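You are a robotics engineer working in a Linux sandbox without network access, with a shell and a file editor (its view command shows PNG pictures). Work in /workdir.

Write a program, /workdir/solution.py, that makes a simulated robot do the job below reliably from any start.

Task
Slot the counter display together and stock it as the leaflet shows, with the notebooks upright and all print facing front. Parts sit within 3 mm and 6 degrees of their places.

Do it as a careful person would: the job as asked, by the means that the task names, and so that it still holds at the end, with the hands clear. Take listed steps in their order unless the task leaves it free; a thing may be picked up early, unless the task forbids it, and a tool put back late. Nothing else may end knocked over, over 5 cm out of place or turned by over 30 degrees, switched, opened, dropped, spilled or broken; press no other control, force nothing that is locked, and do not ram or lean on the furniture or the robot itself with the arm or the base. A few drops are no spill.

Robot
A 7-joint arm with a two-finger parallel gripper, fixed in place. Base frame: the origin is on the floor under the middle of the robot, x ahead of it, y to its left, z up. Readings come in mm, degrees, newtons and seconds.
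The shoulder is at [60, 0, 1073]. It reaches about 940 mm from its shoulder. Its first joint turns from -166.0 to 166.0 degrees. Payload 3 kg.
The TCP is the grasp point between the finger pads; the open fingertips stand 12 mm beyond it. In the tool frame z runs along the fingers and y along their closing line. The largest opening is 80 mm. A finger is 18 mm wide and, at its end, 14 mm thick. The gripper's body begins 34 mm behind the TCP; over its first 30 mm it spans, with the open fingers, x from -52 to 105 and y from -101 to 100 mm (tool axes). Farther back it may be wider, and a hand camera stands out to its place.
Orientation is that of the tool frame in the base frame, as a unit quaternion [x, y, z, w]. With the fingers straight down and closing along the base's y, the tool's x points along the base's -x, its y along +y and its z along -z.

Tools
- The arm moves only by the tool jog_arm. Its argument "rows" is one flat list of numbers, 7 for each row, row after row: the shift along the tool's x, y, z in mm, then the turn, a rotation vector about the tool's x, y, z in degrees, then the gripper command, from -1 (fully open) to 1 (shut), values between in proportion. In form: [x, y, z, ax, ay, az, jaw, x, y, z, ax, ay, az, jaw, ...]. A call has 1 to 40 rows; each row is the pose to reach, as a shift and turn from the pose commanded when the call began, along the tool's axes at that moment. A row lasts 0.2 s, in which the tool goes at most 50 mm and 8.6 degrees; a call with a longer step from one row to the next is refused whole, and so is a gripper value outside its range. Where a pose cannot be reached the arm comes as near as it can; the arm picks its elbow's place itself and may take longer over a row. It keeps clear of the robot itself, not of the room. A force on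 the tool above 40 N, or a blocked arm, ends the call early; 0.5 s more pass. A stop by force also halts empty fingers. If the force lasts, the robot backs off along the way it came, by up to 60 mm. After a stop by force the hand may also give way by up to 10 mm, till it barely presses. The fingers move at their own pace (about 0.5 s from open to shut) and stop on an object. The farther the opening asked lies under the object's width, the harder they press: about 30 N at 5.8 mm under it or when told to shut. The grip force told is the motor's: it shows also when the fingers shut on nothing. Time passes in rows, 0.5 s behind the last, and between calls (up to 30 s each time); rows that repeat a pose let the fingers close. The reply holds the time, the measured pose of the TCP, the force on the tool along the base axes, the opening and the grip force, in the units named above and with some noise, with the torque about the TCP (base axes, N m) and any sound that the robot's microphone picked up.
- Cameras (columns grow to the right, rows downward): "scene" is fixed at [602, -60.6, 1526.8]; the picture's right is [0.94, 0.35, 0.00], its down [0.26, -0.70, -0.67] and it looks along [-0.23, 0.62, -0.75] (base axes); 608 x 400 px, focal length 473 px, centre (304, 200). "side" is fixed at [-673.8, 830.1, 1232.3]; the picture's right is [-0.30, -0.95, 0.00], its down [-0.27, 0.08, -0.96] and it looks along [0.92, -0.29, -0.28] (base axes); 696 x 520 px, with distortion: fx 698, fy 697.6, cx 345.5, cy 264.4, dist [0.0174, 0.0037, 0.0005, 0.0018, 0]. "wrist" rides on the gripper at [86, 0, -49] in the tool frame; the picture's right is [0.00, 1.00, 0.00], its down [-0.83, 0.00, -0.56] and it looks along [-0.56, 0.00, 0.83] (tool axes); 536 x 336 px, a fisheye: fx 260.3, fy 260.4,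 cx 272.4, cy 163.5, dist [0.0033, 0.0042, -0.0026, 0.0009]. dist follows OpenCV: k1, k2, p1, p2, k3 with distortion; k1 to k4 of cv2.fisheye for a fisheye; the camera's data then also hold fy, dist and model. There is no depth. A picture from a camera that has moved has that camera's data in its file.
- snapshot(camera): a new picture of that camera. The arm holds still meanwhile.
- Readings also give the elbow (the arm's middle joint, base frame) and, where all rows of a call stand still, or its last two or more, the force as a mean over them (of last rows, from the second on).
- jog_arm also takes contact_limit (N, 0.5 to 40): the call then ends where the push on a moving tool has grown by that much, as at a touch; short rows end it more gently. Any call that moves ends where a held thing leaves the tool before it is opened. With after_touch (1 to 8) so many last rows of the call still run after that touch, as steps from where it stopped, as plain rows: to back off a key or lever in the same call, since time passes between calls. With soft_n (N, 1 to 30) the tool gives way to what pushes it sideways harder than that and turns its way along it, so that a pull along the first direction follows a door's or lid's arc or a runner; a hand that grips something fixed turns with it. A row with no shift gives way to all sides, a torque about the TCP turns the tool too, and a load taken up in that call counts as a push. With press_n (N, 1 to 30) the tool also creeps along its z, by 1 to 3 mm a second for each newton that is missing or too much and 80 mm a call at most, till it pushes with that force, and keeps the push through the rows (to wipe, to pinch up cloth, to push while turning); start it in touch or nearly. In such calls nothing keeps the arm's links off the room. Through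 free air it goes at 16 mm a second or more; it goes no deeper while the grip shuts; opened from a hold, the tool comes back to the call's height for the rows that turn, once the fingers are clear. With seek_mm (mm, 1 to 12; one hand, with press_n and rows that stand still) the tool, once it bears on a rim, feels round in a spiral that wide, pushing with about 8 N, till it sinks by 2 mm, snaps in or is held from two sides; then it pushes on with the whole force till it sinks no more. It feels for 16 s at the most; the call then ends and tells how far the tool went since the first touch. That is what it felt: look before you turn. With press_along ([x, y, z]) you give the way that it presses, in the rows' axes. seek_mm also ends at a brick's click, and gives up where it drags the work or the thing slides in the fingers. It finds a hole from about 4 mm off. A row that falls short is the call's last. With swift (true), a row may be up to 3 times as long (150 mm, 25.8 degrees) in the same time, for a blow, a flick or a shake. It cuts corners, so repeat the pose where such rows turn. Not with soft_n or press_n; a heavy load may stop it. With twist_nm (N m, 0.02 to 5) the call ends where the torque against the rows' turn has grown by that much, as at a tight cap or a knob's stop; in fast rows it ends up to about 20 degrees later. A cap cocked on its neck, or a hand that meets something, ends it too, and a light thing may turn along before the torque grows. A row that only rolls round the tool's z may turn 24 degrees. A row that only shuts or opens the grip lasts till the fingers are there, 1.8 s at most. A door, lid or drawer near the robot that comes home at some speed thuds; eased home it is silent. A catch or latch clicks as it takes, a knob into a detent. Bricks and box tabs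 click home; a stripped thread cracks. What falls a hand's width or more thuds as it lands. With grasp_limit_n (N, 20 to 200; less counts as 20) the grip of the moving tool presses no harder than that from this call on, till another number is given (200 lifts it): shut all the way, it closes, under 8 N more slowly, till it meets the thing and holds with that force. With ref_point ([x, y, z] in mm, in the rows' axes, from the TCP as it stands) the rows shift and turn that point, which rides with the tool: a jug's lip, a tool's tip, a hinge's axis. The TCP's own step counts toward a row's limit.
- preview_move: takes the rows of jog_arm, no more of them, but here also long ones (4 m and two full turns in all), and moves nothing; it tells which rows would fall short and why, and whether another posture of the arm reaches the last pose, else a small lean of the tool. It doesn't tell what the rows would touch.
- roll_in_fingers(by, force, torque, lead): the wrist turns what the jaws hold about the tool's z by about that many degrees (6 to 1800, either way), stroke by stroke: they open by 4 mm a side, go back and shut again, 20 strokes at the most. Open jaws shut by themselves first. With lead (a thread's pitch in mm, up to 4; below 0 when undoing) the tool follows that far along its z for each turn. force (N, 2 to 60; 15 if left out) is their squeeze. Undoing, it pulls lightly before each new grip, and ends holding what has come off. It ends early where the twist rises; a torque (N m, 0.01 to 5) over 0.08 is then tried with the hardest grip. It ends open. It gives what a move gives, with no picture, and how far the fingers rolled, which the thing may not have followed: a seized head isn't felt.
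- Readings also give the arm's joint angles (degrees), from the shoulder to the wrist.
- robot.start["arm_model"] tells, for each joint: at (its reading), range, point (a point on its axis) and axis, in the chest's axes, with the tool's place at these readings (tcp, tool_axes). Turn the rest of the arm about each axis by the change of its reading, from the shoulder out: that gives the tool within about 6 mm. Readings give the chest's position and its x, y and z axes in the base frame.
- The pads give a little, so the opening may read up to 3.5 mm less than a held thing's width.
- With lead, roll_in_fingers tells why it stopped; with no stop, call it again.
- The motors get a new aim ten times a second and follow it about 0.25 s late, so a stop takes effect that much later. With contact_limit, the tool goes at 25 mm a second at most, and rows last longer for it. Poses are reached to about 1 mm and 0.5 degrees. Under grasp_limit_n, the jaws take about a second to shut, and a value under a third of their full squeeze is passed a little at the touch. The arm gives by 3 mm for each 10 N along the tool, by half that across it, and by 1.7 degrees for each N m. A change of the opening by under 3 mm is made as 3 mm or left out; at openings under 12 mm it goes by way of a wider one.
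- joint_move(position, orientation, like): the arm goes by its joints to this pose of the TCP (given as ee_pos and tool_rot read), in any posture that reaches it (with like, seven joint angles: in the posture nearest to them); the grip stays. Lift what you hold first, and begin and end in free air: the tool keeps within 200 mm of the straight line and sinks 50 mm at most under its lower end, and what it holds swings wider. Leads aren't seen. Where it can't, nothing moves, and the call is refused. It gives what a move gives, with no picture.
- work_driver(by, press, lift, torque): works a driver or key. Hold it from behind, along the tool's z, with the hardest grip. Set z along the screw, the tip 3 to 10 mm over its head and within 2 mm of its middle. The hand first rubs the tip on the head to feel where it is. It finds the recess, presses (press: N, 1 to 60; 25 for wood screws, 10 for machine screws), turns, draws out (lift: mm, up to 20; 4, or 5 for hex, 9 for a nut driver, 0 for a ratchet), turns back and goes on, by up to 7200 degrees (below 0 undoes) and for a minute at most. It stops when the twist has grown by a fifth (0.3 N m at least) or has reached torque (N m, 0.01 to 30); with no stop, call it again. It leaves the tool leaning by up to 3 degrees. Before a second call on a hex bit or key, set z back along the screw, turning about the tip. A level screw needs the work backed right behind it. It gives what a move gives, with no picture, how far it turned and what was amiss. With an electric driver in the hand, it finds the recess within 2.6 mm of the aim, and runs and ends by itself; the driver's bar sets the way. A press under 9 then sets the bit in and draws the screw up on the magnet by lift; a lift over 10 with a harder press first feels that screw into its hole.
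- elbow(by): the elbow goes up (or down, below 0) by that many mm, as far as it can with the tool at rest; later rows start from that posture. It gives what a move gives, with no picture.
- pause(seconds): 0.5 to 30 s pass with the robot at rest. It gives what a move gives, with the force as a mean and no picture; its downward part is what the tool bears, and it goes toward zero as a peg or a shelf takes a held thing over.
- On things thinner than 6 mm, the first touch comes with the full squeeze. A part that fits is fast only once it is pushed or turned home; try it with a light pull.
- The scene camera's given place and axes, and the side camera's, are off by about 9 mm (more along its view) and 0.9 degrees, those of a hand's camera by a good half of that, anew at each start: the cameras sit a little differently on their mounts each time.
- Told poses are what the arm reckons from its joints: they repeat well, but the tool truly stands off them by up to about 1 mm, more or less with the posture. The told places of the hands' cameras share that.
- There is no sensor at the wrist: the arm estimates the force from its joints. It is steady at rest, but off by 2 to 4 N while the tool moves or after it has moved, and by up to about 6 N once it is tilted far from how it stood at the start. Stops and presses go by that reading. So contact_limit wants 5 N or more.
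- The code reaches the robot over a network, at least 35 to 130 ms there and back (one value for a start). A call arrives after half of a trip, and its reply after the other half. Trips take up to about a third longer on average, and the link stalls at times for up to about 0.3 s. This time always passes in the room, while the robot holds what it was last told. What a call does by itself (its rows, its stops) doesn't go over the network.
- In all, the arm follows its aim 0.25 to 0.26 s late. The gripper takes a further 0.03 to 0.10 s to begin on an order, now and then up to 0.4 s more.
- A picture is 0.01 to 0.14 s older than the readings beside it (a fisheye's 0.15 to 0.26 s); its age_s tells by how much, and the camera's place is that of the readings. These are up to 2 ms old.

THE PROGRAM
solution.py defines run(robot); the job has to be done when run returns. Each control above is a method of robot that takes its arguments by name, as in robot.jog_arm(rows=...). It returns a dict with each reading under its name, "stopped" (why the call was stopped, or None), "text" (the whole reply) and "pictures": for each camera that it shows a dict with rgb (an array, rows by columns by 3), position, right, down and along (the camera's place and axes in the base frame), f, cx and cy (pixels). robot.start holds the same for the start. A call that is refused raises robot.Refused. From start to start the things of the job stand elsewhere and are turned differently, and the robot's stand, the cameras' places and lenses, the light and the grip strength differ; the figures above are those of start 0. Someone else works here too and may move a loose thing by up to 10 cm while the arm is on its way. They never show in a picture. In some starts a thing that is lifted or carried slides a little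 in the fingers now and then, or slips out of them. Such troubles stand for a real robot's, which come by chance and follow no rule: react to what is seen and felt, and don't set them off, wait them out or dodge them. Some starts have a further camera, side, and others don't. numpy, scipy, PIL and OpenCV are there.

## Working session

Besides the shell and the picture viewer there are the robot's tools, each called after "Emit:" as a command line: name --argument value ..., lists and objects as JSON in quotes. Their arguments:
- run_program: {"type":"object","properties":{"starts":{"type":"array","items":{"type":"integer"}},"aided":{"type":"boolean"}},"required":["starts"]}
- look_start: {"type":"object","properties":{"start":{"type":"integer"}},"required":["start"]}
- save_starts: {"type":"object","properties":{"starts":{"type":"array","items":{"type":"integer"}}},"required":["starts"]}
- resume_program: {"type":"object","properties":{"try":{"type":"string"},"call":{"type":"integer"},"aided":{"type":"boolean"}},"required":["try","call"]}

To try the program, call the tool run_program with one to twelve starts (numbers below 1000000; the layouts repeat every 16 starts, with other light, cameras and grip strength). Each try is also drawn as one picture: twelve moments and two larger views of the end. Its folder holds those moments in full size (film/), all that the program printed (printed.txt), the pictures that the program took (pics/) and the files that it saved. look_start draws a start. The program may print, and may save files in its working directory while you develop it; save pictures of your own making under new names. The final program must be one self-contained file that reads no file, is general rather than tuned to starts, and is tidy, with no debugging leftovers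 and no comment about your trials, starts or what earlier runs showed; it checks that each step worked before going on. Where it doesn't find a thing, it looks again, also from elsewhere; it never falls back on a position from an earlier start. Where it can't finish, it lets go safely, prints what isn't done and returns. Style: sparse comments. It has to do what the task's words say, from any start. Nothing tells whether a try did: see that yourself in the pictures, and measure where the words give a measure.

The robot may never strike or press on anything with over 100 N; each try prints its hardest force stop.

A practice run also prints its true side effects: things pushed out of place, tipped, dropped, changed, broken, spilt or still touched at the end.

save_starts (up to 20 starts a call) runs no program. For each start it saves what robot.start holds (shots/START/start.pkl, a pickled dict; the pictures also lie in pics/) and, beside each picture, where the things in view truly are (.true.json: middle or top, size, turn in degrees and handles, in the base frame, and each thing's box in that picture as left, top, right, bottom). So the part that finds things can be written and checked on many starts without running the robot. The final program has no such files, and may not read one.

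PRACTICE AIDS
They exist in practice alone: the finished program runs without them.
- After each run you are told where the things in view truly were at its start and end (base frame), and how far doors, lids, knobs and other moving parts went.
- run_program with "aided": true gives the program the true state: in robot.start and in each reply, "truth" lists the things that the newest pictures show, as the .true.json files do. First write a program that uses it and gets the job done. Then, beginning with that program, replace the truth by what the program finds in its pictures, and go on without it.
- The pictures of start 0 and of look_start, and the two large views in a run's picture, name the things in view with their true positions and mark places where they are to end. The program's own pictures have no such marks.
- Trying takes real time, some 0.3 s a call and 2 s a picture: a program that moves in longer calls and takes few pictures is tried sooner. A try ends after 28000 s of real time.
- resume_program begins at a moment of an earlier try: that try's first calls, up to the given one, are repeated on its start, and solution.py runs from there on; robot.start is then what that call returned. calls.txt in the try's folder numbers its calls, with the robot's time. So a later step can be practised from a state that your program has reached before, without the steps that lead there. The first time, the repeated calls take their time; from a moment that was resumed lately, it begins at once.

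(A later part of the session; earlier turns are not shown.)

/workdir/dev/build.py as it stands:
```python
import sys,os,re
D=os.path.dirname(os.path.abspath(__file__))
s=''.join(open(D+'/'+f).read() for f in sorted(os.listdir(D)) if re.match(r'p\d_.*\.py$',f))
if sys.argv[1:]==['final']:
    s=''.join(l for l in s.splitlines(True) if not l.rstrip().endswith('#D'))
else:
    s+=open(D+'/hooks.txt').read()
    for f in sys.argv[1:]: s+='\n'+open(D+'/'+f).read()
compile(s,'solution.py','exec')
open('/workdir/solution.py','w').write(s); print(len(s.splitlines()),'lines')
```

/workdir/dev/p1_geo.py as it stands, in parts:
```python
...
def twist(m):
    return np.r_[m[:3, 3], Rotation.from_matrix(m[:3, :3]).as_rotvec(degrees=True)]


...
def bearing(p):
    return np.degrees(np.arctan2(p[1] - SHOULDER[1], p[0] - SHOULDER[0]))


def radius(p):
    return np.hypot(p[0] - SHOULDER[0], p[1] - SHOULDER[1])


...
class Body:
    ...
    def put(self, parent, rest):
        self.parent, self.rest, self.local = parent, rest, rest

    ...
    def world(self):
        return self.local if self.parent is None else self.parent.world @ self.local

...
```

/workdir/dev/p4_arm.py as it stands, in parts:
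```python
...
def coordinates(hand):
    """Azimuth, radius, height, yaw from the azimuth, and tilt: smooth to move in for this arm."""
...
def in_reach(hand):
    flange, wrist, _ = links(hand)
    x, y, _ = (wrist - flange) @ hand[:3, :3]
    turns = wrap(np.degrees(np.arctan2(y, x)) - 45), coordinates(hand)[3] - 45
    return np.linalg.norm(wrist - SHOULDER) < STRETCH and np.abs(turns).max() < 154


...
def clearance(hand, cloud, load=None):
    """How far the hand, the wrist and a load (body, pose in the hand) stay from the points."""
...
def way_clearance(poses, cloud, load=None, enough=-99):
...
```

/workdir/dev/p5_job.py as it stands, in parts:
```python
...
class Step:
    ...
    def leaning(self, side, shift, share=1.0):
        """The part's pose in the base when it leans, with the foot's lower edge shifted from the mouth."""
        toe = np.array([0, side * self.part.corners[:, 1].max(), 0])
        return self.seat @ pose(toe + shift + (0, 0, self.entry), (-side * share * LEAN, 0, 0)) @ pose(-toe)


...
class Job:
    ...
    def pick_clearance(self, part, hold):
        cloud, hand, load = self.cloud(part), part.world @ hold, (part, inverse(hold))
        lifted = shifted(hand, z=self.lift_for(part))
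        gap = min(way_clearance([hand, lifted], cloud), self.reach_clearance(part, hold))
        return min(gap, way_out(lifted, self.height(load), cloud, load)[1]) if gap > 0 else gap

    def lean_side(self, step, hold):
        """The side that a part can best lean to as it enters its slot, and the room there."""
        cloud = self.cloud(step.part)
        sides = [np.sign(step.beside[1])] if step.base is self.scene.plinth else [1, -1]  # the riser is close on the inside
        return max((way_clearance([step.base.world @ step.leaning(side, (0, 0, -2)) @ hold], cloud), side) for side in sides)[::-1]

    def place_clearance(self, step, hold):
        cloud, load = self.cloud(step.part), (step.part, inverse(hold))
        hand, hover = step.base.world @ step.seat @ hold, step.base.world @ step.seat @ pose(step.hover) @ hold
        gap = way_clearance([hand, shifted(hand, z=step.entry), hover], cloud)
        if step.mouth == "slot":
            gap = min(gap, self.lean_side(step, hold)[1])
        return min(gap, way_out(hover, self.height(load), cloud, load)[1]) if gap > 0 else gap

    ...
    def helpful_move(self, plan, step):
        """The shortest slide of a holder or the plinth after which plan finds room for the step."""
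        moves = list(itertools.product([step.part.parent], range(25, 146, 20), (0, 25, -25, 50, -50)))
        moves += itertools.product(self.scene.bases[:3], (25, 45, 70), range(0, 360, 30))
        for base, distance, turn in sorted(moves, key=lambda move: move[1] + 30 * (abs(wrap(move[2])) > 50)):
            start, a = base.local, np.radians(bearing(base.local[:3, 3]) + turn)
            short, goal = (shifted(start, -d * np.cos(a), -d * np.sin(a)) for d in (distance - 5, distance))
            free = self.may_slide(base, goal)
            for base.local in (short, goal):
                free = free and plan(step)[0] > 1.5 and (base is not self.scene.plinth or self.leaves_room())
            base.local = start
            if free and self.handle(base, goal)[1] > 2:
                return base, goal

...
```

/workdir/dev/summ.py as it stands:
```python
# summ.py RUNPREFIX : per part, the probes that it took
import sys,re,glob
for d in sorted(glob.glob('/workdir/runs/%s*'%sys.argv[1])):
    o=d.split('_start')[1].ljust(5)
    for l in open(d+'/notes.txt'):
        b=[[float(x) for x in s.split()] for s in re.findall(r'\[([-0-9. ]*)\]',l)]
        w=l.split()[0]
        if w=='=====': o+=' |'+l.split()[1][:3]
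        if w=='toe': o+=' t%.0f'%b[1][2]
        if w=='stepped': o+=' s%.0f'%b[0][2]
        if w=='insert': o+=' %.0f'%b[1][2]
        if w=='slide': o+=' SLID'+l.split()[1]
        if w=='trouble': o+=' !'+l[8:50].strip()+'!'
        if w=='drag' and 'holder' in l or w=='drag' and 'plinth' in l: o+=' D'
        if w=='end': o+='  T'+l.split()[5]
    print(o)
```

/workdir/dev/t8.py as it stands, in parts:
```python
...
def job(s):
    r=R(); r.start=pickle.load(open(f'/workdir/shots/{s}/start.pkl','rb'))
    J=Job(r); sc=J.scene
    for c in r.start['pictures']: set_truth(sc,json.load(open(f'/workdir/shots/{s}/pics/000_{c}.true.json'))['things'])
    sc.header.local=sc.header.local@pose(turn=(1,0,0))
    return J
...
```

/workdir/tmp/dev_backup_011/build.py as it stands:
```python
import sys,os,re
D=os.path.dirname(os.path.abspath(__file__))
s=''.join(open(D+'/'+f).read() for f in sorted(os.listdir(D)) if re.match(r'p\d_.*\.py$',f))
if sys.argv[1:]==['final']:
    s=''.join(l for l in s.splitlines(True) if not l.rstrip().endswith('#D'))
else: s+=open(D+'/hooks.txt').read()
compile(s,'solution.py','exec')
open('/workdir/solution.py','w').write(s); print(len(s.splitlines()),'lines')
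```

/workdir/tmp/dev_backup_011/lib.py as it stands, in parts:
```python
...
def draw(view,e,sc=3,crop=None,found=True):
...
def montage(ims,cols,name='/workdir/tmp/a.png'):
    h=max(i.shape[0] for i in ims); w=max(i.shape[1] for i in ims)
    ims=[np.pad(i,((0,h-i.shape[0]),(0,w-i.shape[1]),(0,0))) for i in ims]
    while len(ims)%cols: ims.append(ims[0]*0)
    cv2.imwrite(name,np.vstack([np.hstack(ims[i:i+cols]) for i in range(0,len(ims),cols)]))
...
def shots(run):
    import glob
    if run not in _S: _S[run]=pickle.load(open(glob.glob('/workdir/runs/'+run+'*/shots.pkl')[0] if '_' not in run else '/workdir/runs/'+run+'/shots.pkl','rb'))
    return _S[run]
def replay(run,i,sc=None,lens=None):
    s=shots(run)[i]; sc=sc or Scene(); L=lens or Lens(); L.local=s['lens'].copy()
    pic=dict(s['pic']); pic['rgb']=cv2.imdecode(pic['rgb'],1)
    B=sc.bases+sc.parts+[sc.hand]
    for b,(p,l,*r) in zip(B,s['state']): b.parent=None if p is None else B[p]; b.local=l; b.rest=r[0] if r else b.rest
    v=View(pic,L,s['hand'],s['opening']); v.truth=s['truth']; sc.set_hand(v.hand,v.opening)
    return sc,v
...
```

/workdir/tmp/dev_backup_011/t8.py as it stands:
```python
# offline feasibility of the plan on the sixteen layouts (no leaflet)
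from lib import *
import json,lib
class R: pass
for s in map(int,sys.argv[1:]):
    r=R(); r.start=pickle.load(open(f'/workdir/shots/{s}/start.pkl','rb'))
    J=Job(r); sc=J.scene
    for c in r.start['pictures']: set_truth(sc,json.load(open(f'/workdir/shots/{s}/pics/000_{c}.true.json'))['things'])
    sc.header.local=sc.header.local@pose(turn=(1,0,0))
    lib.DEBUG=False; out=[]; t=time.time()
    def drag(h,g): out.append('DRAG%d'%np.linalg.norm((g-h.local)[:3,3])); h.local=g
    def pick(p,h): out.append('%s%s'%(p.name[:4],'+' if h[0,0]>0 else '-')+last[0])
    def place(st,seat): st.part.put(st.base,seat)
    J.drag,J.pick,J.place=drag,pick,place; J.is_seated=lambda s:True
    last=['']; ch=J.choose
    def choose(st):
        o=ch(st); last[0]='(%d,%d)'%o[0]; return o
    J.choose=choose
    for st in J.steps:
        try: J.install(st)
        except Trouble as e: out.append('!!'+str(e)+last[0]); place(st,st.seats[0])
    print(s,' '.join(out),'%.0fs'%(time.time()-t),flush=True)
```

```bash
cd /workdir/dev; cat > t21.py <<'E'
from t8 import *
J=job(12); sc=J.scene
for b in sc.bases[:3]: print(b.name,twist(b.local)[[0,1,5]],radius(b.local[:3,3]),bearing(b.local[:3,3]))
for st in J.steps[:2]:
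    for hold in st.grasps:
        cloud=J.cloud(st.part); hand=st.base.world@st.seat@hold
        lean=st.base.world@st.leaning(np.sign(st.beside[1]),(0,0,-2))@hold
        print(J.pick_clearance(st.part,hold),J.place_clearance(st,hold),J.lean_side(st,hold),way_clearance([hand],cloud),clearance(lean,cloud),in_reach(lean),coordinates(lean))
    st.part.put(st.base,st.seat)
E
python t21.py
```

```text
plinth [557. 563. 135.] 750.9846869277695 48.562873602423885
book holder [692.06 229.35 -33.  ] 672.3881683549546 19.944075302026807
board holder [304.35 689.06 -57.  ] 731.1057124587273 70.47461051732645
9.949999999999932 13.407740469902677 (np.float64(1.0), np.float64(44.79823918609464)) 54.72759762029538 44.79823918609464 True [ 40.33 757.05 846.49   4.67  12.     0.  ]
9.949999999999932 13.40774046990272 (np.float64(1.0), np.float64(44.798239186094854)) 54.7275976202956 44.798239186094854 True [ 40.33 757.05 846.49 184.67 -12.     0.  ]
12.165627809529544 13.407004068763428 (np.float64(1.0), np.float64(39.01727113425219)) 50.424295333771695 39.01727113425219 True [ 40.1  751.28 858.23   4.9   12.     0.  ]
12.165627809529544 13.40700406876347 (np.float64(1.0), np.float64(39.017271134252304)) 50.424295333771816 39.017271134252304 True [ 40.1  751.28 858.23 184.9  -12.     0.  ]
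9.949999999999932 -23.864864699021496 (np.float64(-1.0), np.float64(-23.864864699021496)) -14.572167901230685 -23.864864699021496 True [ 56.61 770.29 846.49 -11.61 -12.    -0.  ]
9.949999999999932 -23.864864699021382 (np.float64(-1.0), np.float64(-23.864864699021382)) -14.572167901230657 -23.864864699021382 True [ 56.61 770.29 846.49 168.39  12.    -0.  ]
12.165627809529544 -27.745066796183437 (np.float64(-1.0), np.float64(-27.745066796183437)) -18.514717099224413 -27.745066796183437 True [ 56.88 764.92 858.23 -11.88 -12.    -0.  ]
12.165627809529544 -27.745066796183323 (np.float64(-1.0), np.float64(-27.745066796183323)) -18.514717099224413 -27.745066796183323 True [ 56.88 764.92 858.23 168.12  12.    -0.  ]
```

```bash
cd /workdir/dev; sed -i 's/self.scene.bases\[:3\], (25, 45, 70), range(0, 360, 30))/self.scene.bases[:3], (25, 45, 70, 95, 120), range(0, 360, 30))/' p5_job.py; python t8.py 12; python build.py
```

```text
12 DRAG:plin95 DRAG:boar64 pull85 tall#8(5) gree#1(11) blac#1(13) DRAG:boar64 54s
1493 lines
```

Emit:
run_program --starts '[10,16,18,24,28,35,38,41,1005,27,30,23]' --aided true

```text
start 10: the program ran to its end; ended at 802 s after 334 calls; force stops 0; side effects: none; picture: runs/015_start10/film.png
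truly, at the start (base frame, mm): display plinth middle [381.0, 419.0, 766.0], turned -154.0 degrees; side board middle [494.0, 174.0, 807.0], turned -32.0 degrees; side board middle [592.0, 112.0, 807.0], turned -32.0 degrees; low cross board middle [148.0, 597.0, 772.0], turned -52.0 degrees; medium cross board middle [191.0, 632.0, 785.0], turned -52.0 degrees; tall cross board middle [238.0, 669.0, 798.0], turned -52.0 degrees; divider middle [572.0, 189.0, 800.0], turned -32.0 degrees; display notebook middle [687.0, 265.0, 811.0], turned -32.0 degrees; display notebook middle [556.0, 270.0, 811.0], turned -32.0 degrees; display notebook middle [652.0, 210.0, 811.0], turned -32.0 degrees; display notebook middle [591.0, 325.0, 811.0], turned -32.0 degrees; header sign middle [286.0, 707.0, 870.0], turned -52.0 degrees; board holder middle [219.0, 653.0, 760.0], turned -52.0 degrees; book holder middle [591.0, 219.0, 752.0], turned -32.0 degrees
truly, at the end (base frame, mm): display plinth middle [407.0, 380.0, 766.0], turned -177.0 degrees; side board middle [496.0, 399.0, 807.0], turned -87.0 degrees; side board middle [317.0, 388.0, 807.0], turned -87.0 degrees; low cross board middle [406.0, 410.0, 786.0], turned -176.0 degrees; medium cross board middle [407.0, 394.0, 799.0], turned -177.0 degrees; tall cross board middle [408.0, 377.0, 812.0], turned -177.0 degrees; divider middle [407.0, 394.0, 834.0], turned -87.0 degrees; display notebook middle [450.0, 403.0, 825.0], turned -177.0 degrees; display notebook middle [361.0, 399.0, 825.0], turned -177.0 degrees; display notebook middle [452.0, 387.0, 855.0], turned -177.0 degrees; display notebook middle [361.0, 381.0, 855.0], turned -177.0 degrees; header sign middle [408.0, 351.0, 870.0], turned -177.0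 degrees; board holder middle [219.0, 653.0, 760.0], turned -52.0 degrees
tall cross board trouble moved? plinth
header end 334 calls 69 pictures 802.00 s; real 1184.32 cpu 130.35

start 16: the program ran to its end; ended at 822 s after 339 calls; force stops 0; side effects: none; picture: runs/015_start16/film.png
truly, at the start (base frame, mm): display plinth middle [444.0, 518.0, 766.0], turned 45.0 degrees; side board middle [485.0, 350.0, 807.0], turned -66.0 degrees; side board middle [533.0, 244.0, 807.0], turned -66.0 degrees; low cross board middle [279.0, 619.0, 772.0], turned -16.0 degrees; medium cross board middle [294.0, 672.0, 785.0], turned -16.0 degrees; tall cross board middle [311.0, 730.0, 798.0], turned -16.0 degrees; divider middle [559.0, 319.0, 800.0], turned -66.0 degrees; display notebook middle [697.0, 318.0, 811.0], turned -66.0 degrees; display notebook middle [591.0, 396.0, 811.0], turned -66.0 degrees; display notebook middle [637.0, 292.0, 811.0], turned -66.0 degrees; display notebook middle [650.0, 422.0, 811.0], turned -66.0 degrees; header sign middle [328.0, 789.0, 870.0], turned -16.0 degrees
truly, at the end (base frame, mm): display plinth middle [442.0, 517.0, 766.0], turned 44.0 degrees; side board middle [387.0, 444.0, 807.0], turned 134.0 degrees; side board middle [516.0, 570.0, 807.0], turned 134.0 degrees; low cross board middle [463.0, 495.0, 786.0], turned -136.0 degrees; medium cross board middle [451.0, 507.0, 799.0], turned -136.0 degrees; tall cross board middle [439.0, 519.0, 812.0], turned -136.0 degrees; divider middle [451.0, 506.0, 834.0], turned 135.0 degrees; display notebook middle [424.0, 469.0, 825.0], turned 44.0 degrees; display notebook middle [490.0, 533.0, 825.0], turned 44.0 degrees; display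 notebook middle [413.0, 481.0, 855.0], turned 45.0 degrees; display notebook middle [477.0, 545.0, 855.0], turned 45.0 degrees; header sign middle [422.0, 537.0, 870.0], turned 44.0 degrees; board holder middle [302.0, 706.0, 760.0], turned -16.0 degrees
header end 339 calls 70 pictures 822.00 s; real 1126.62 cpu 86.97

start 18: the program ran to its end; ended at 735 s after 327 calls; force stops 0; side effects: none; picture: runs/015_start18/film.png
truly, at the start (base frame, mm): display plinth middle [665.0, 171.0, 766.0], turned -77.0 degrees; side board middle [576.0, -45.0, 807.0], turned -106.0 degrees; side board middle [544.0, -157.0, 807.0], turned -106.0 degrees; low cross board middle [612.0, 435.0, 772.0], turned -94.0 degrees; medium cross board middle [667.0, 431.0, 785.0], turned -94.0 degrees; tall cross board middle [727.0, 427.0, 798.0], turned -94.0 degrees; divider middle [613.0, -116.0, 800.0], turned -106.0 degrees; display notebook middle [717.0, -206.0, 811.0], turned -106.0 degrees; display notebook middle [686.0, -78.0, 811.0], turned -106.0 degrees; display notebook middle [655.0, -188.0, 811.0], turned -106.0 degrees; display notebook middle [749.0, -96.0, 811.0], turned -106.0 degrees; header sign middle [788.0, 422.0, 870.0], turned -94.0 degrees; book holder middle [647.0, -126.0, 752.0], turned -106.0 degrees
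truly, at the end (base frame, mm): display plinth middle [660.0, 122.0, 766.0], turned -77.0 degrees; side board middle [627.0, 207.0, 807.0], turned 13.0 degrees; side board middle [668.0, 32.0, 807.0], turned 13.0 degrees; low cross board middle [631.0, 115.0, 786.0], turned -77.0 degrees; medium cross board middle [647.0, 119.0, 799.0], turned -77.0 degrees; tall cross board middle [664.0, 123.0, 812.0], turned -77.0 degrees; divider middle [647.0, 119.0, 834.0], turned 14.0 degrees; display notebook middle [629.0, 161.0, 825.0], turned -77.0 degrees; display notebook middle [648.0, 73.0, 825.0], turned -77.0 degrees; display notebook middle [645.0, 165.0, 855.0], turned -77.0 degrees; display notebook middle [666.0, 77.0, 855.0], turned -77.0 degrees; header sign middle [684.0, 128.0, 870.0], turned -77.0 degrees; board holder middle [704.0, 428.0, 760.0], turned -94.0 degrees
tall cross board trouble moved? plinth
header end 327 calls 69 pictures 735.00 s; real 1039.75 cpu 63.18

start 24: the program ran to its end; ended at 817 s after 337 calls; force stops 0; side effects: none; picture: runs/015_start24/film.png
truly, at the start (base frame, mm): display plinth middle [316.0, 533.0, 766.0], turned 51.0 degrees; side board middle [311.0, 296.0, 807.0], turned -45.0 degrees; side board middle [393.0, 214.0, 807.0], turned -45.0 degrees; low cross board middle [68.0, 645.0, 772.0], turned -37.0 degrees; medium cross board middle [101.0, 689.0, 785.0], turned -37.0 degrees; tall cross board middle [137.0, 737.0, 798.0], turned -37.0 degrees; divider middle [391.0, 294.0, 800.0], turned -45.0 degrees; display notebook middle [519.0, 342.0, 811.0], turned -45.0 degrees; display notebook middle [392.0, 376.0, 811.0], turned -45.0 degrees; display notebook middle [473.0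, 296.0, 811.0], turned -45.0 degrees; display notebook middle [438.0, 423.0, 811.0], turned -45.0 degrees; header sign middle [174.0, 787.0, 870.0], turned -37.0 degrees; book holder middle [415.0, 319.0, 752.0], turned -45.0 degrees; leaflet middle [592.0, 632.0, 873.0], turned -51.0 degrees
truly, at the end (base frame, mm): display plinth middle [315.0, 532.0, 766.0], turned 51.0 degrees; side board middle [270.0, 454.0, 807.0], turned 141.0 degrees; side board middle [382.0, 594.0, 807.0], turned 141.0 degrees; low cross board middle [340.0, 513.0, 786.0], turned 51.0 degrees; medium cross board middle [326.0, 524.0, 799.0], turned -129.0 degrees; tall cross board middle [313.0, 535.0, 812.0], turned -129.0 degrees; divider middle [326.0, 524.0, 834.0], turned 141.0 degrees; display notebook middle [304.0, 483.0, 825.0], turned 51.0 degrees; display notebook middle [360.0, 553.0, 825.0], turned 52.0 degrees; display notebook middle [290.0, 493.0, 855.0], turned 52.0 degrees; display notebook middle [348.0, 565.0, 855.0], turned 52.0 degrees; header sign middle [296.0, 548.0, 870.0], turned 51.0 degrees; board holder middle [120.0, 718.0, 760.0], turned -36.0 degrees
blue notebook trouble not seated
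black notebook trouble not seated
header end 337 calls 70 pictures 816.70 s; real 1172.59 cpu 115.27

start 28: the program ran to its end; ended at 1075 s after 448 calls; force stops 0; side effects: none; picture: runs/015_start28/film.png
truly, at the start (base frame, mm): display plinth middle [557.0, 563.0, 766.0], turned 135.0 degrees; side board middle [595.0, 185.0, 807.0], turned -33.0 degrees; side board middle [692.0, 122.0, 807.0], turned -33.0 degrees; low cross board middle [229.0, 640.0, 772.0], turned -57.0 degrees; medium cross board middle [276.0, 670.0, 785.0], turned -57.0 degrees; tall cross board middle [326.0, 702.0, 798.0], turned -57.0 degrees; divider middle [673.0, 200.0, 800.0], turned -33.0 degrees; display notebook middle [790.0, 273.0, 811.0], turned -33.0 degrees; display notebook middle [659.0, 281.0, 811.0], turned -33.0 degrees; display notebook middle [754.0, 219.0, 811.0], turned -33.0 degrees; display notebook middle [694.0, 335.0, 811.0], turned -33.0 degrees; header sign middle [378.0, 735.0, 870.0], turned -57.0 degrees; book holder middle [693.0, 229.0, 752.0], turned -33.0 degrees
truly, at the end (base frame, mm): display plinth middle [522.0, 454.0, 766.0], turned 139.0 degrees; side board middle [599.0, 403.0, 807.0], turned -131.0 degrees; side board middle [464.0, 522.0, 807.0], turned -131.0 degrees; low cross board middle [542.0, 476.0, 786.0], turned -41.0 degrees; medium cross board middle [531.0, 463.0, 799.0], turned 139.0 degrees; tall cross board middle [520.0, 450.0, 812.0], turned -41.0 degrees; divider middle [531.0, 463.0, 834.0], turned -132.0 degrees; display notebook middle [571.0, 439.0, 825.0], turned 139.0 degrees; display notebook middle [503.0, 500.0, 825.0], turned 139.0 degrees; display notebook middle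 [559.0, 428.0, 855.0], turned 139.0 degrees; display notebook middle [491.0, 487.0, 855.0], turned 139.0 degrees; header sign middle [506.0, 435.0, 870.0], turned 139.0 degrees; board holder middle [305.0, 690.0, 760.0], turned -57.0 degrees
tall cross board trouble moved? plinth
red notebook trouble the red notebook does not go in
red notebook slide 17.62 7.50
header end 448 calls 78 pictures 1074.50 s; real 1575.50 cpu 127.60

start 35: the program ran to its end; ended at 957 s after 392 calls; force stops 0; side effects: none; picture: runs/015_start35/film.png
truly, at the start (base frame, mm): display plinth middle [556.0, 527.0, 766.0], turned 120.0 degrees; side board middle [619.0, 272.0, 807.0], turned -42.0 degrees; side board middle [704.0, 193.0, 807.0], turned -42.0 degrees; low cross board middle [290.0, 637.0, 772.0], turned -16.0 degrees; medium cross board middle [304.0, 690.0, 785.0], turned -16.0 degrees; tall cross board middle [320.0, 747.0, 798.0], turned -16.0 degrees; divider middle [698.0, 273.0, 800.0], turned -42.0 degrees; display notebook middle [825.0, 327.0, 811.0], turned -42.0 degrees; display notebook middle [697.0, 356.0, 811.0], turned -42.0 degrees; display notebook middle [781.0, 279.0, 811.0], turned -42.0 degrees; display notebook middle [740.0, 404.0, 811.0], turned -42.0 degrees; header sign middle [337.0, 807.0, 870.0], turned -16.0 degrees
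truly, at the end (base frame, mm): display plinth middle [539.0, 508.0, 766.0], turned 120.0 degrees; side board middle [596.0, 437.0, 807.0], turned -150.0 degrees; side board middle [506.0, 592.0, 807.0], turned -150.0 degrees; low cross board middle [565.0, 523.0, 786.0], turned 120.0 degrees; medium cross board middle [551.0, 515.0, 799.0], turned 120.0 degrees; tall cross board middle [536.0, 506.0, 812.0], turned 120.0 degrees; divider middle [551.0, 514.0, 834.0], turned -150.0 degrees; display notebook middle [581.0, 479.0, 825.0], turned 120.0 degrees; display notebook middle [536.0, 557.0, 825.0], turned 120.0 degrees; display notebook middle [565.0, 471.0, 855.0], turned 120.0 degrees; display notebook middle [521.0, 547.0, 855.0], turned 120.0 degrees; header sign middle [514.0, 493.0, 870.0], turned 120.0 degrees; book holder middle [723.0, 300.0, 752.0], turned -42.0 degrees
header end 392 calls 76 pictures 956.90 s; real 1250.65 cpu 99.07

start 38: the program ran to its end; ended at 677 s after 291 calls; force stops 0; side effects: none; picture: runs/015_start38/film.png
truly, at the start (base frame, mm): display plinth middle [435.0, 553.0, 766.0], turned -97.0 degrees; side board middle [528.0, 344.0, 807.0], turned -40.0 degrees; side board middle [617.0, 270.0, 807.0], turned -40.0 degrees; low cross board middle [184.0, 687.0, 772.0], turned -29.0 degrees; medium cross board middle [211.0, 735.0, 785.0], turned -29.0 degrees; tall cross board middle [240.0, 788.0, 798.0], turned -29.0 degrees; divider middle [607.0, 349.0, 800.0], turned -40.0 degrees; display notebook middle [731.0, 409.0, 811.0], turned -40.0 degrees; display notebook middle [602.0, 432.0, 811.0], turned -40.0 degrees; display notebook middle [690.0, 359.0, 811.0], turned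 -40.0 degrees; display notebook middle [644.0, 482.0, 811.0], turned -40.0 degrees; header sign middle [269.0, 842.0, 870.0], turned -29.0 degrees
truly, at the end (base frame, mm): display plinth middle [420.0, 533.0, 766.0], turned -97.0 degrees; side board middle [418.0, 623.0, 807.0], turned -7.0 degrees; side board middle [395.0, 444.0, 807.0], turned -7.0 degrees; low cross board middle [390.0, 536.0, 786.0], turned -97.0 degrees; medium cross board middle [406.0, 534.0, 799.0], turned -97.0 degrees; tall cross board middle [423.0, 532.0, 812.0], turned -97.0 degrees; divider middle [406.0, 534.0, 834.0], turned -7.0 degrees; display notebook middle [404.0, 580.0, 825.0], turned -97.0 degrees; display notebook middle [392.0, 491.0, 825.0], turned -97.0 degrees; display notebook middle [420.0, 578.0, 855.0], turned -97.0 degrees; display notebook middle [697.0, 336.0, 769.0], turned 50.0 degrees; header sign middle [269.0, 841.0, 870.0], turned -29.0 degrees; book holder middle [630.0, 376.0, 752.0], turned -40.0 degrees; leaflet middle [568.0, 847.0, 873.0], turned -54.0 degrees
black notebook slide 23.85 7.10
black notebook trouble the black notebook has slid in the fingers
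black notebook trouble the black notebook has slipped out of the fingers
black notebook end 291 calls 64 pictures 676.40 s; real 914.75 cpu 56.53

start 41: the program ran to its end; ended at 242 s after 108 calls; force stops 0; side effects: none; picture: runs/015_start41/film.png
truly, at the start (base frame, mm): display plinth middle [332.0, 398.0, 766.0], turned -148.0 degrees; side board middle [483.0, 264.0, 807.0], turned -75.0 degrees; side board middle [512.0, 152.0, 807.0], turned -75.0 degrees; low cross board middle [55.0, 584.0, 772.0], turned -55.0 degrees; medium cross board middle [100.0, 615.0, 785.0], turned -55.0 degrees; tall cross board middle [149.0, 649.0, 798.0], turned -55.0 degrees; divider middle [551.0, 222.0, 800.0], turned -75.0 degrees; display notebook middle [686.0, 198.0, 811.0], turned -75.0 degrees; display notebook middle [594.0, 292.0, 811.0], turned -75.0 degrees; display notebook middle [623.0, 182.0, 811.0], turned -75.0 degrees; display notebook middle [657.0, 309.0, 811.0], turned -75.0 degrees; header sign middle [200.0, 684.0, 870.0], turned -55.0 degrees; board holder middle [129.0, 635.0, 760.0], turned -55.0 degrees
truly, at the end (base frame, mm): display plinth middle [333.0, 399.0, 766.0], turned -148.0 degrees; side board middle [402.0, 458.0, 807.0], turned -57.0 degrees; side board middle [249.0, 362.0, 807.0], turned -57.0 degrees; low cross board middle [316.0, 424.0, 786.0], turned -148.0 degrees; medium cross board middle [102.0, 614.0, 785.0], turned -55.0 degrees; tall cross board middle [150.0, 650.0, 798.0], turned -55.0 degrees; divider middle [552.0, 222.0, 800.0], turned -75.0 degrees; display notebook middle [687.0, 199.0, 811.0], turned -75.0 degrees; display notebook middle [595.0, 292.0, 811.0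], turned -75.0 degrees; display notebook middle [624.0, 182.0, 811.0], turned -75.0 degrees; display notebook middle [658.0, 309.0, 811.0], turned -75.0 degrees; header sign middle [202.0, 685.0, 870.0], turned -55.0 degrees; board holder middle [130.0, 636.0, 760.0], turned -55.0 degrees
medium cross board trouble the medium cross board has slipped out of the fingers
medium cross board end 108 calls 28 pictures 242.00 s; real 356.41 cpu 23.79

start 1005: the program ran to its end; ended at 913 s after 378 calls; force stops 0; side effects: none; picture: runs/015_start1005/film.png
truly, at the start (base frame, mm): display plinth middle [374.0, 469.0, 766.0], turned 132.0 degrees; side board middle [546.0, 205.0, 807.0], turned -14.0 degrees; side board middle [659.0, 178.0, 807.0], turned -14.0 degrees; low cross board middle [105.0, 691.0, 772.0], turned -55.0 degrees; medium cross board middle [150.0, 722.0, 785.0], turned -55.0 degrees; tall cross board middle [200.0, 756.0, 798.0], turned -55.0 degrees; divider middle [616.0, 245.0, 800.0], turned -14.0 degrees; display notebook middle [701.0, 353.0, 811.0], turned -14.0 degrees; display notebook middle [575.0, 317.0, 811.0], turned -14.0 degrees; display notebook middle [685.0, 289.0, 811.0], turned -14.0 degrees; display notebook middle [590.0, 380.0, 811.0], turned -14.0 degrees; header sign middle [250.0, 791.0, 870.0], turned -55.0 degrees; book holder middle [624.0, 279.0, 752.0], turned -14.0 degrees
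truly, at the end (base frame, mm): display plinth middle [374.0, 469.0, 766.0], turned 132.0 degrees; side board middle [444.0, 410.0, 807.0], turned -138.0 degrees; side board middle [324.0, 545.0, 807.0], turned -138.0 degrees; low cross board middle [397.0, 489.0, 786.0], turned 132.0 degrees; medium cross board middle [385.0, 478.0, 799.0], turned -48.0 degrees; tall cross board middle [372.0, 466.0, 812.0], turned -48.0 degrees; divider middle [385.0, 477.0, 834.0], turned -138.0 degrees; display notebook middle [421.0, 449.0, 825.0], turned 131.0 degrees; display notebook middle [362.0, 515.0, 825.0], turned 131.0 degrees; display notebook middle [408.0, 437.0, 855.0], turned 132.0 degrees; display notebook middle [349.0, 503.0, 855.0], turned 132.0 degrees; header sign middle [352.0, 449.0, 870.0], turned 132.0 degrees; board holder middle [180.0, 742.0, 760.0], turned -56.0 degrees
side board slide 11.04 3.90
side board trouble the side board has slid in the fingers
header end 378 calls 76 pictures 912.50 s; real 1267.41 cpu 123.23

start 27: the program ran to its end; ended at 593 s after 248 calls; force stops 0; side effects: none; picture: runs/015_start27/film.png
truly, at the start (base frame, mm): display plinth middle [458.0, 564.0, 766.0], turned -127.0 degrees; side board middle [623.0, 298.0, 807.0], turned -63.0 degrees; side board middle [674.0, 195.0, 807.0], turned -63.0 degrees; low cross board middle [158.0, 629.0, 772.0], turned -33.0 degrees; medium cross board middle [188.0, 675.0, 785.0], turned -33.0 degrees; tall cross board middle [221.0, 725.0, 798.0], turned -33.0 degrees; divider middle [698.0, 271.0, 800.0], turned -63.0 degrees; display notebook middle [835.0, 276.0, 811.0], turned -63.0 degrees; display notebook middle [726.0, 349.0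, 811.0], turned -63.0 degrees; display notebook middle [777.0, 247.0, 811.0], turned -63.0 degrees; display notebook middle [784.0, 378.0, 811.0], turned -63.0 degrees; header sign middle [255.0, 777.0, 870.0], turned -33.0 degrees; book holder middle [729.0, 287.0, 752.0], turned -63.0 degrees
truly, at the end (base frame, mm): display plinth middle [418.0, 509.0, 766.0], turned -127.0 degrees; side board middle [462.0, 589.0, 807.0], turned -37.0 degrees; side board middle [353.0, 445.0, 807.0], turned -37.0 degrees; low cross board middle [394.0, 527.0, 786.0], turned 53.0 degrees; medium cross board middle [408.0, 517.0, 799.0], turned -127.0 degrees; tall cross board middle [421.0, 507.0, 812.0], turned -127.0 degrees; divider middle [408.0, 517.0, 834.0], turned -37.0 degrees; display notebook middle [533.0, 440.0, 804.0], turned -104.0 degrees; display notebook middle [374.0, 485.0, 825.0], turned -127.0 degrees; display notebook middle [737.0, 230.0, 811.0], turned -63.0 degrees; display notebook middle [743.0, 360.0, 811.0], turned -63.0 degrees; header sign middle [255.0, 776.0, 870.0], turned -33.0 degrees; leaflet middle [752.0, 647.0, 873.0], turned -46.0 degrees; book holder middle [688.0, 269.0, 752.0], turned -63.0 degrees
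red notebook trouble the red notebook has slipped out of the fingers
red notebook end 248 calls 54 pictures 592.70 s; real 881.17 cpu 90.99

start 30: the program ran to its end; ended at 754 s after 322 calls; force stops 0; side effects: none; picture: runs/015_start30/film.png
truly, at the start (base frame, mm): display plinth middle [323.0, 447.0, 766.0], turned -139.0 degrees; side board middle [404.0, 233.0, 807.0], turned -34.0 degrees; side board middle [500.0, 168.0, 807.0], turned -34.0 degrees; low cross board middle [124.0, 641.0, 772.0], turned -50.0 degrees; medium cross board middle [166.0, 676.0, 785.0], turned -50.0 degrees; tall cross board middle [212.0, 715.0, 798.0], turned -50.0 degrees; divider middle [483.0, 246.0, 800.0], turned -34.0 degrees; display notebook middle [600.0, 317.0, 811.0], turned -34.0 degrees; display notebook middle [469.0, 328.0, 811.0], turned -34.0 degrees; display notebook middle [563.0, 264.0, 811.0], turned -34.0 degrees; display notebook middle [506.0, 381.0, 811.0], turned -34.0 degrees; header sign middle [259.0, 754.0, 870.0], turned -50.0 degrees; book holder middle [502.0, 275.0, 752.0], turned -34.0 degrees
truly, at the end (base frame, mm): display plinth middle [348.0, 417.0, 766.0], turned -153.0 degrees; side board middle [421.0, 470.0, 807.0], turned -63.0 degrees; side board middle [261.0, 388.0, 807.0], turned -63.0 degrees; low cross board middle [333.0, 444.0, 786.0], turned -153.0 degrees; medium cross board middle [341.0, 429.0, 799.0], turned -153.0 degrees; tall cross board middle [349.0, 414.0, 812.0], turned -153.0 degrees; divider middle [341.0, 429.0, 834.0], turned -63.0 degrees; display notebook middle [377.0, 457.0, 825.0], turned -153.0 degrees; display notebook middle [296.0, 415.0, 825.0],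 turned -153.0 degrees; display notebook middle [386.0, 442.0, 855.0], turned -153.0 degrees; display notebook middle [305.0, 400.0, 855.0], turned -153.0 degrees; header sign middle [361.0, 391.0, 870.0], turned -153.0 degrees; board holder middle [193.0, 698.0, 760.0], turned -50.0 degrees
tall cross board trouble moved? plinth
header end 322 calls 69 pictures 754.10 s; real 1079.98 cpu 76.43

start 23: the program ran to its end; ended at 785 s after 333 calls; force stops 0; side effects: none; picture: runs/015_start23/film.png
truly, at the start (base frame, mm): display plinth middle [448.0, 466.0, 766.0], turned 36.0 degrees; side board middle [541.0, 271.0, 807.0], turned -30.0 degrees; side board middle [642.0, 213.0, 807.0], turned -30.0 degrees; low cross board middle [160.0, 683.0, 772.0], turned -70.0 degrees; medium cross board middle [211.0, 702.0, 785.0], turned -70.0 degrees; tall cross board middle [268.0, 723.0, 798.0], turned -70.0 degrees; divider middle [619.0, 290.0, 800.0], turned -30.0 degrees; display notebook middle [730.0, 370.0, 811.0], turned -30.0 degrees; display notebook middle [599.0, 370.0, 811.0], turned -30.0 degrees; display notebook middle [698.0, 314.0, 811.0], turned -30.0 degrees; display notebook middle [631.0, 427.0, 811.0], turned -30.0 degrees; header sign middle [326.0, 744.0, 870.0], turned -70.0 degrees; board holder middle [244.0, 714.0, 760.0], turned -70.0 degrees; book holder middle [636.0, 320.0, 752.0], turned -30.0 degrees
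truly, at the end (base frame, mm): display plinth middle [447.0, 465.0, 766.0], turned 36.0 degrees; side board middle [382.0, 402.0, 807.0], turned 126.0 degrees; side board middle [528.0, 508.0, 807.0], turned 126.0 degrees; low cross board middle [465.0, 441.0, 786.0], turned -144.0 degrees; medium cross board middle [455.0, 455.0, 799.0], turned 36.0 degrees; tall cross board middle [445.0, 469.0, 812.0], turned 36.0 degrees; divider middle [455.0, 455.0, 834.0], turned 126.0 degrees; display notebook middle [423.0, 421.0, 825.0], turned 36.0 degrees; display notebook middle [496.0, 474.0, 825.0], turned 36.0 degrees; display notebook middle [414.0, 434.0, 855.0], turned 36.0 degrees; display notebook middle [486.0, 487.0, 855.0], turned 36.0 degrees; header sign middle [433.0, 485.0, 870.0], turned 36.0 degrees; board holder middle [245.0, 715.0, 760.0], turned -70.0 degrees
tall cross board trouble moved? plinth
header end 333 calls 69 pictures 785.00 s; real 1092.43 cpu 74.41
```

```bash
cd /workdir; python dev/summ.py 015 | cut -c1-330; grep -h -B3 "not seated" runs/015_start24/notes.txt | cut -c1-200; grep -h "heard" runs/015_start{38,41,27}/notes.txt | cut -c1-200 | head
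```

```text
10    |sid t6 1 |sid t6 0 |low s35 0 |med s60 0 |tal D !moved? plinth! 1 |div 0 |gre -0 |red 1 |blu 0 |bla 0 |hea 15 15 15 15 15 15 1 D  T802.00
1005  |sid SLID11.04 !the side board has slid in the fingers! |sid t16 t6 1 t7 0 |sid t7 0 |low s35 1 |med s61 20 -0 |tal D 1 |div 0 |gre 0 |red 0 |blu 0 |bla -1 |hea D 1 D  T912.50
16    |sid t5 0 |sid t4 0 |low s34 2 |med s60 -0 |tal D 1 |div 0 |gre 0 |red 1 |blu 0 |bla 0 |hea D 0 D  T822.00
18    |sid t5 1 |sid t7 1 |low s34 0 |med s60 -0 |tal !moved? plinth! 20 20 20 2 |div 1 |gre -0 |red 0 |blu 0 |bla -0 |hea D 1 D  T735.00
23    |sid t6 -0 |sid t7 1 |low s34 0 |med s60 20 20 0 |tal D !moved? plinth! 2 |div -0 |gre -0 |red -1 |blu 42 -0 |bla 0 |hea 1 D  T785.00
24    |sid t6 -0 |sid t6 0 |low s35 0 |med s60 0 |tal D 1 |div 0 |gre -0 |red 0 |blu 0 !not seated! |bla -0 !not seated! |hea D 1 D  T816.70
27    |sid D t8 0 |sid t6 1 |low s35 -0 |med s60 0 |tal 1 |div 16 0 |gre 0 |red D !the red notebook has slipped out of the fi! |red  T592.70
28    |sid t7 0 |sid D t7 1 |low s35 0 |med s60 -0 |tal D !moved? plinth! 103 20 20 20 20 20 20 20 20 20 20 20 20 20 20 1 |div -0 |gre -0 |red 18 18 18 18 18 18 18 18 18 18 18 18 18 18 18 !the red notebook does not go in! |red SLID17.62 t9 0 -0 |blu -0 |bla 74 0 |hea 2 D  T1074.50
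30    |sid t7 0 |sid t6 1 |low s34 0 |med s60 -0 |tal D !moved? plinth! 1 |div -0 |gre -1 |red -0 |blu -0 |bla 0 |hea 0 D  T754.10
35    |sid D t5 1 |sid t3 1 |low s34 -0 |med s61 0 |tal D 2 |div 15 16 -0 |gre -0 |red D 0 |blu -0 |bla -0 |hea D 15 16 16 16 16 2 D D  T956.90
38    |sid D t7 1 |sid t7 0 |low s35 0 |med s60 -1 |tal 1 |div -0 |gre -0 |red 1 |blu -0 |bla SLID23.85 !the black notebook has slid in the fingers! |bla !the black notebook has slipped out of the! |bla  T676.40
41    |sid t7 0 |sid t6 1 |low s35 0 |med !the medium cross board has slipped out of! |med  T242.00
TRUTH 55 green notebook off [2.50 0.00 -0.50] tilt 0
track plinth [0.45 -0.23 0.01] 0.82 950 [0.96 0.64 0.00 0.46 0.00 0.65 0.74 0.89 0.90 0.86]
seated [-0.02 0.70 -4.23 -0.46 -0.97 -0.29] 0.92
trouble not seated
--
look 60 call 289 t 718.10 [390.83 531.23 969.14]
track plinth [0.10 0.33 -0.03] 0.78 1281 [0.76 0.44 0.76 0.48 0.49 0.46 0.66 0.94 0.93 0.88 0.69]
seated [0.85 0.31 -4.28 -0.48 -0.73 0.06] 0.91
trouble not seated
heard 281 [heard: thud]
heard 239 [heard: thud]
```

```bash
cd /workdir/dev; cat > t21.py <<'E'
from lib import *
import lib; lib.DEBUG=False
ims=[]
for run in ('015_start38','015_start41','015_start27'):
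    n=len(shots(run))
    for i in (n-4,n-3,n-2):
        sc,v=replay(run,i); ims.append(draw(v,None,1))
montage(ims,3)
E
python t21.py
```

```text
(no output)
```

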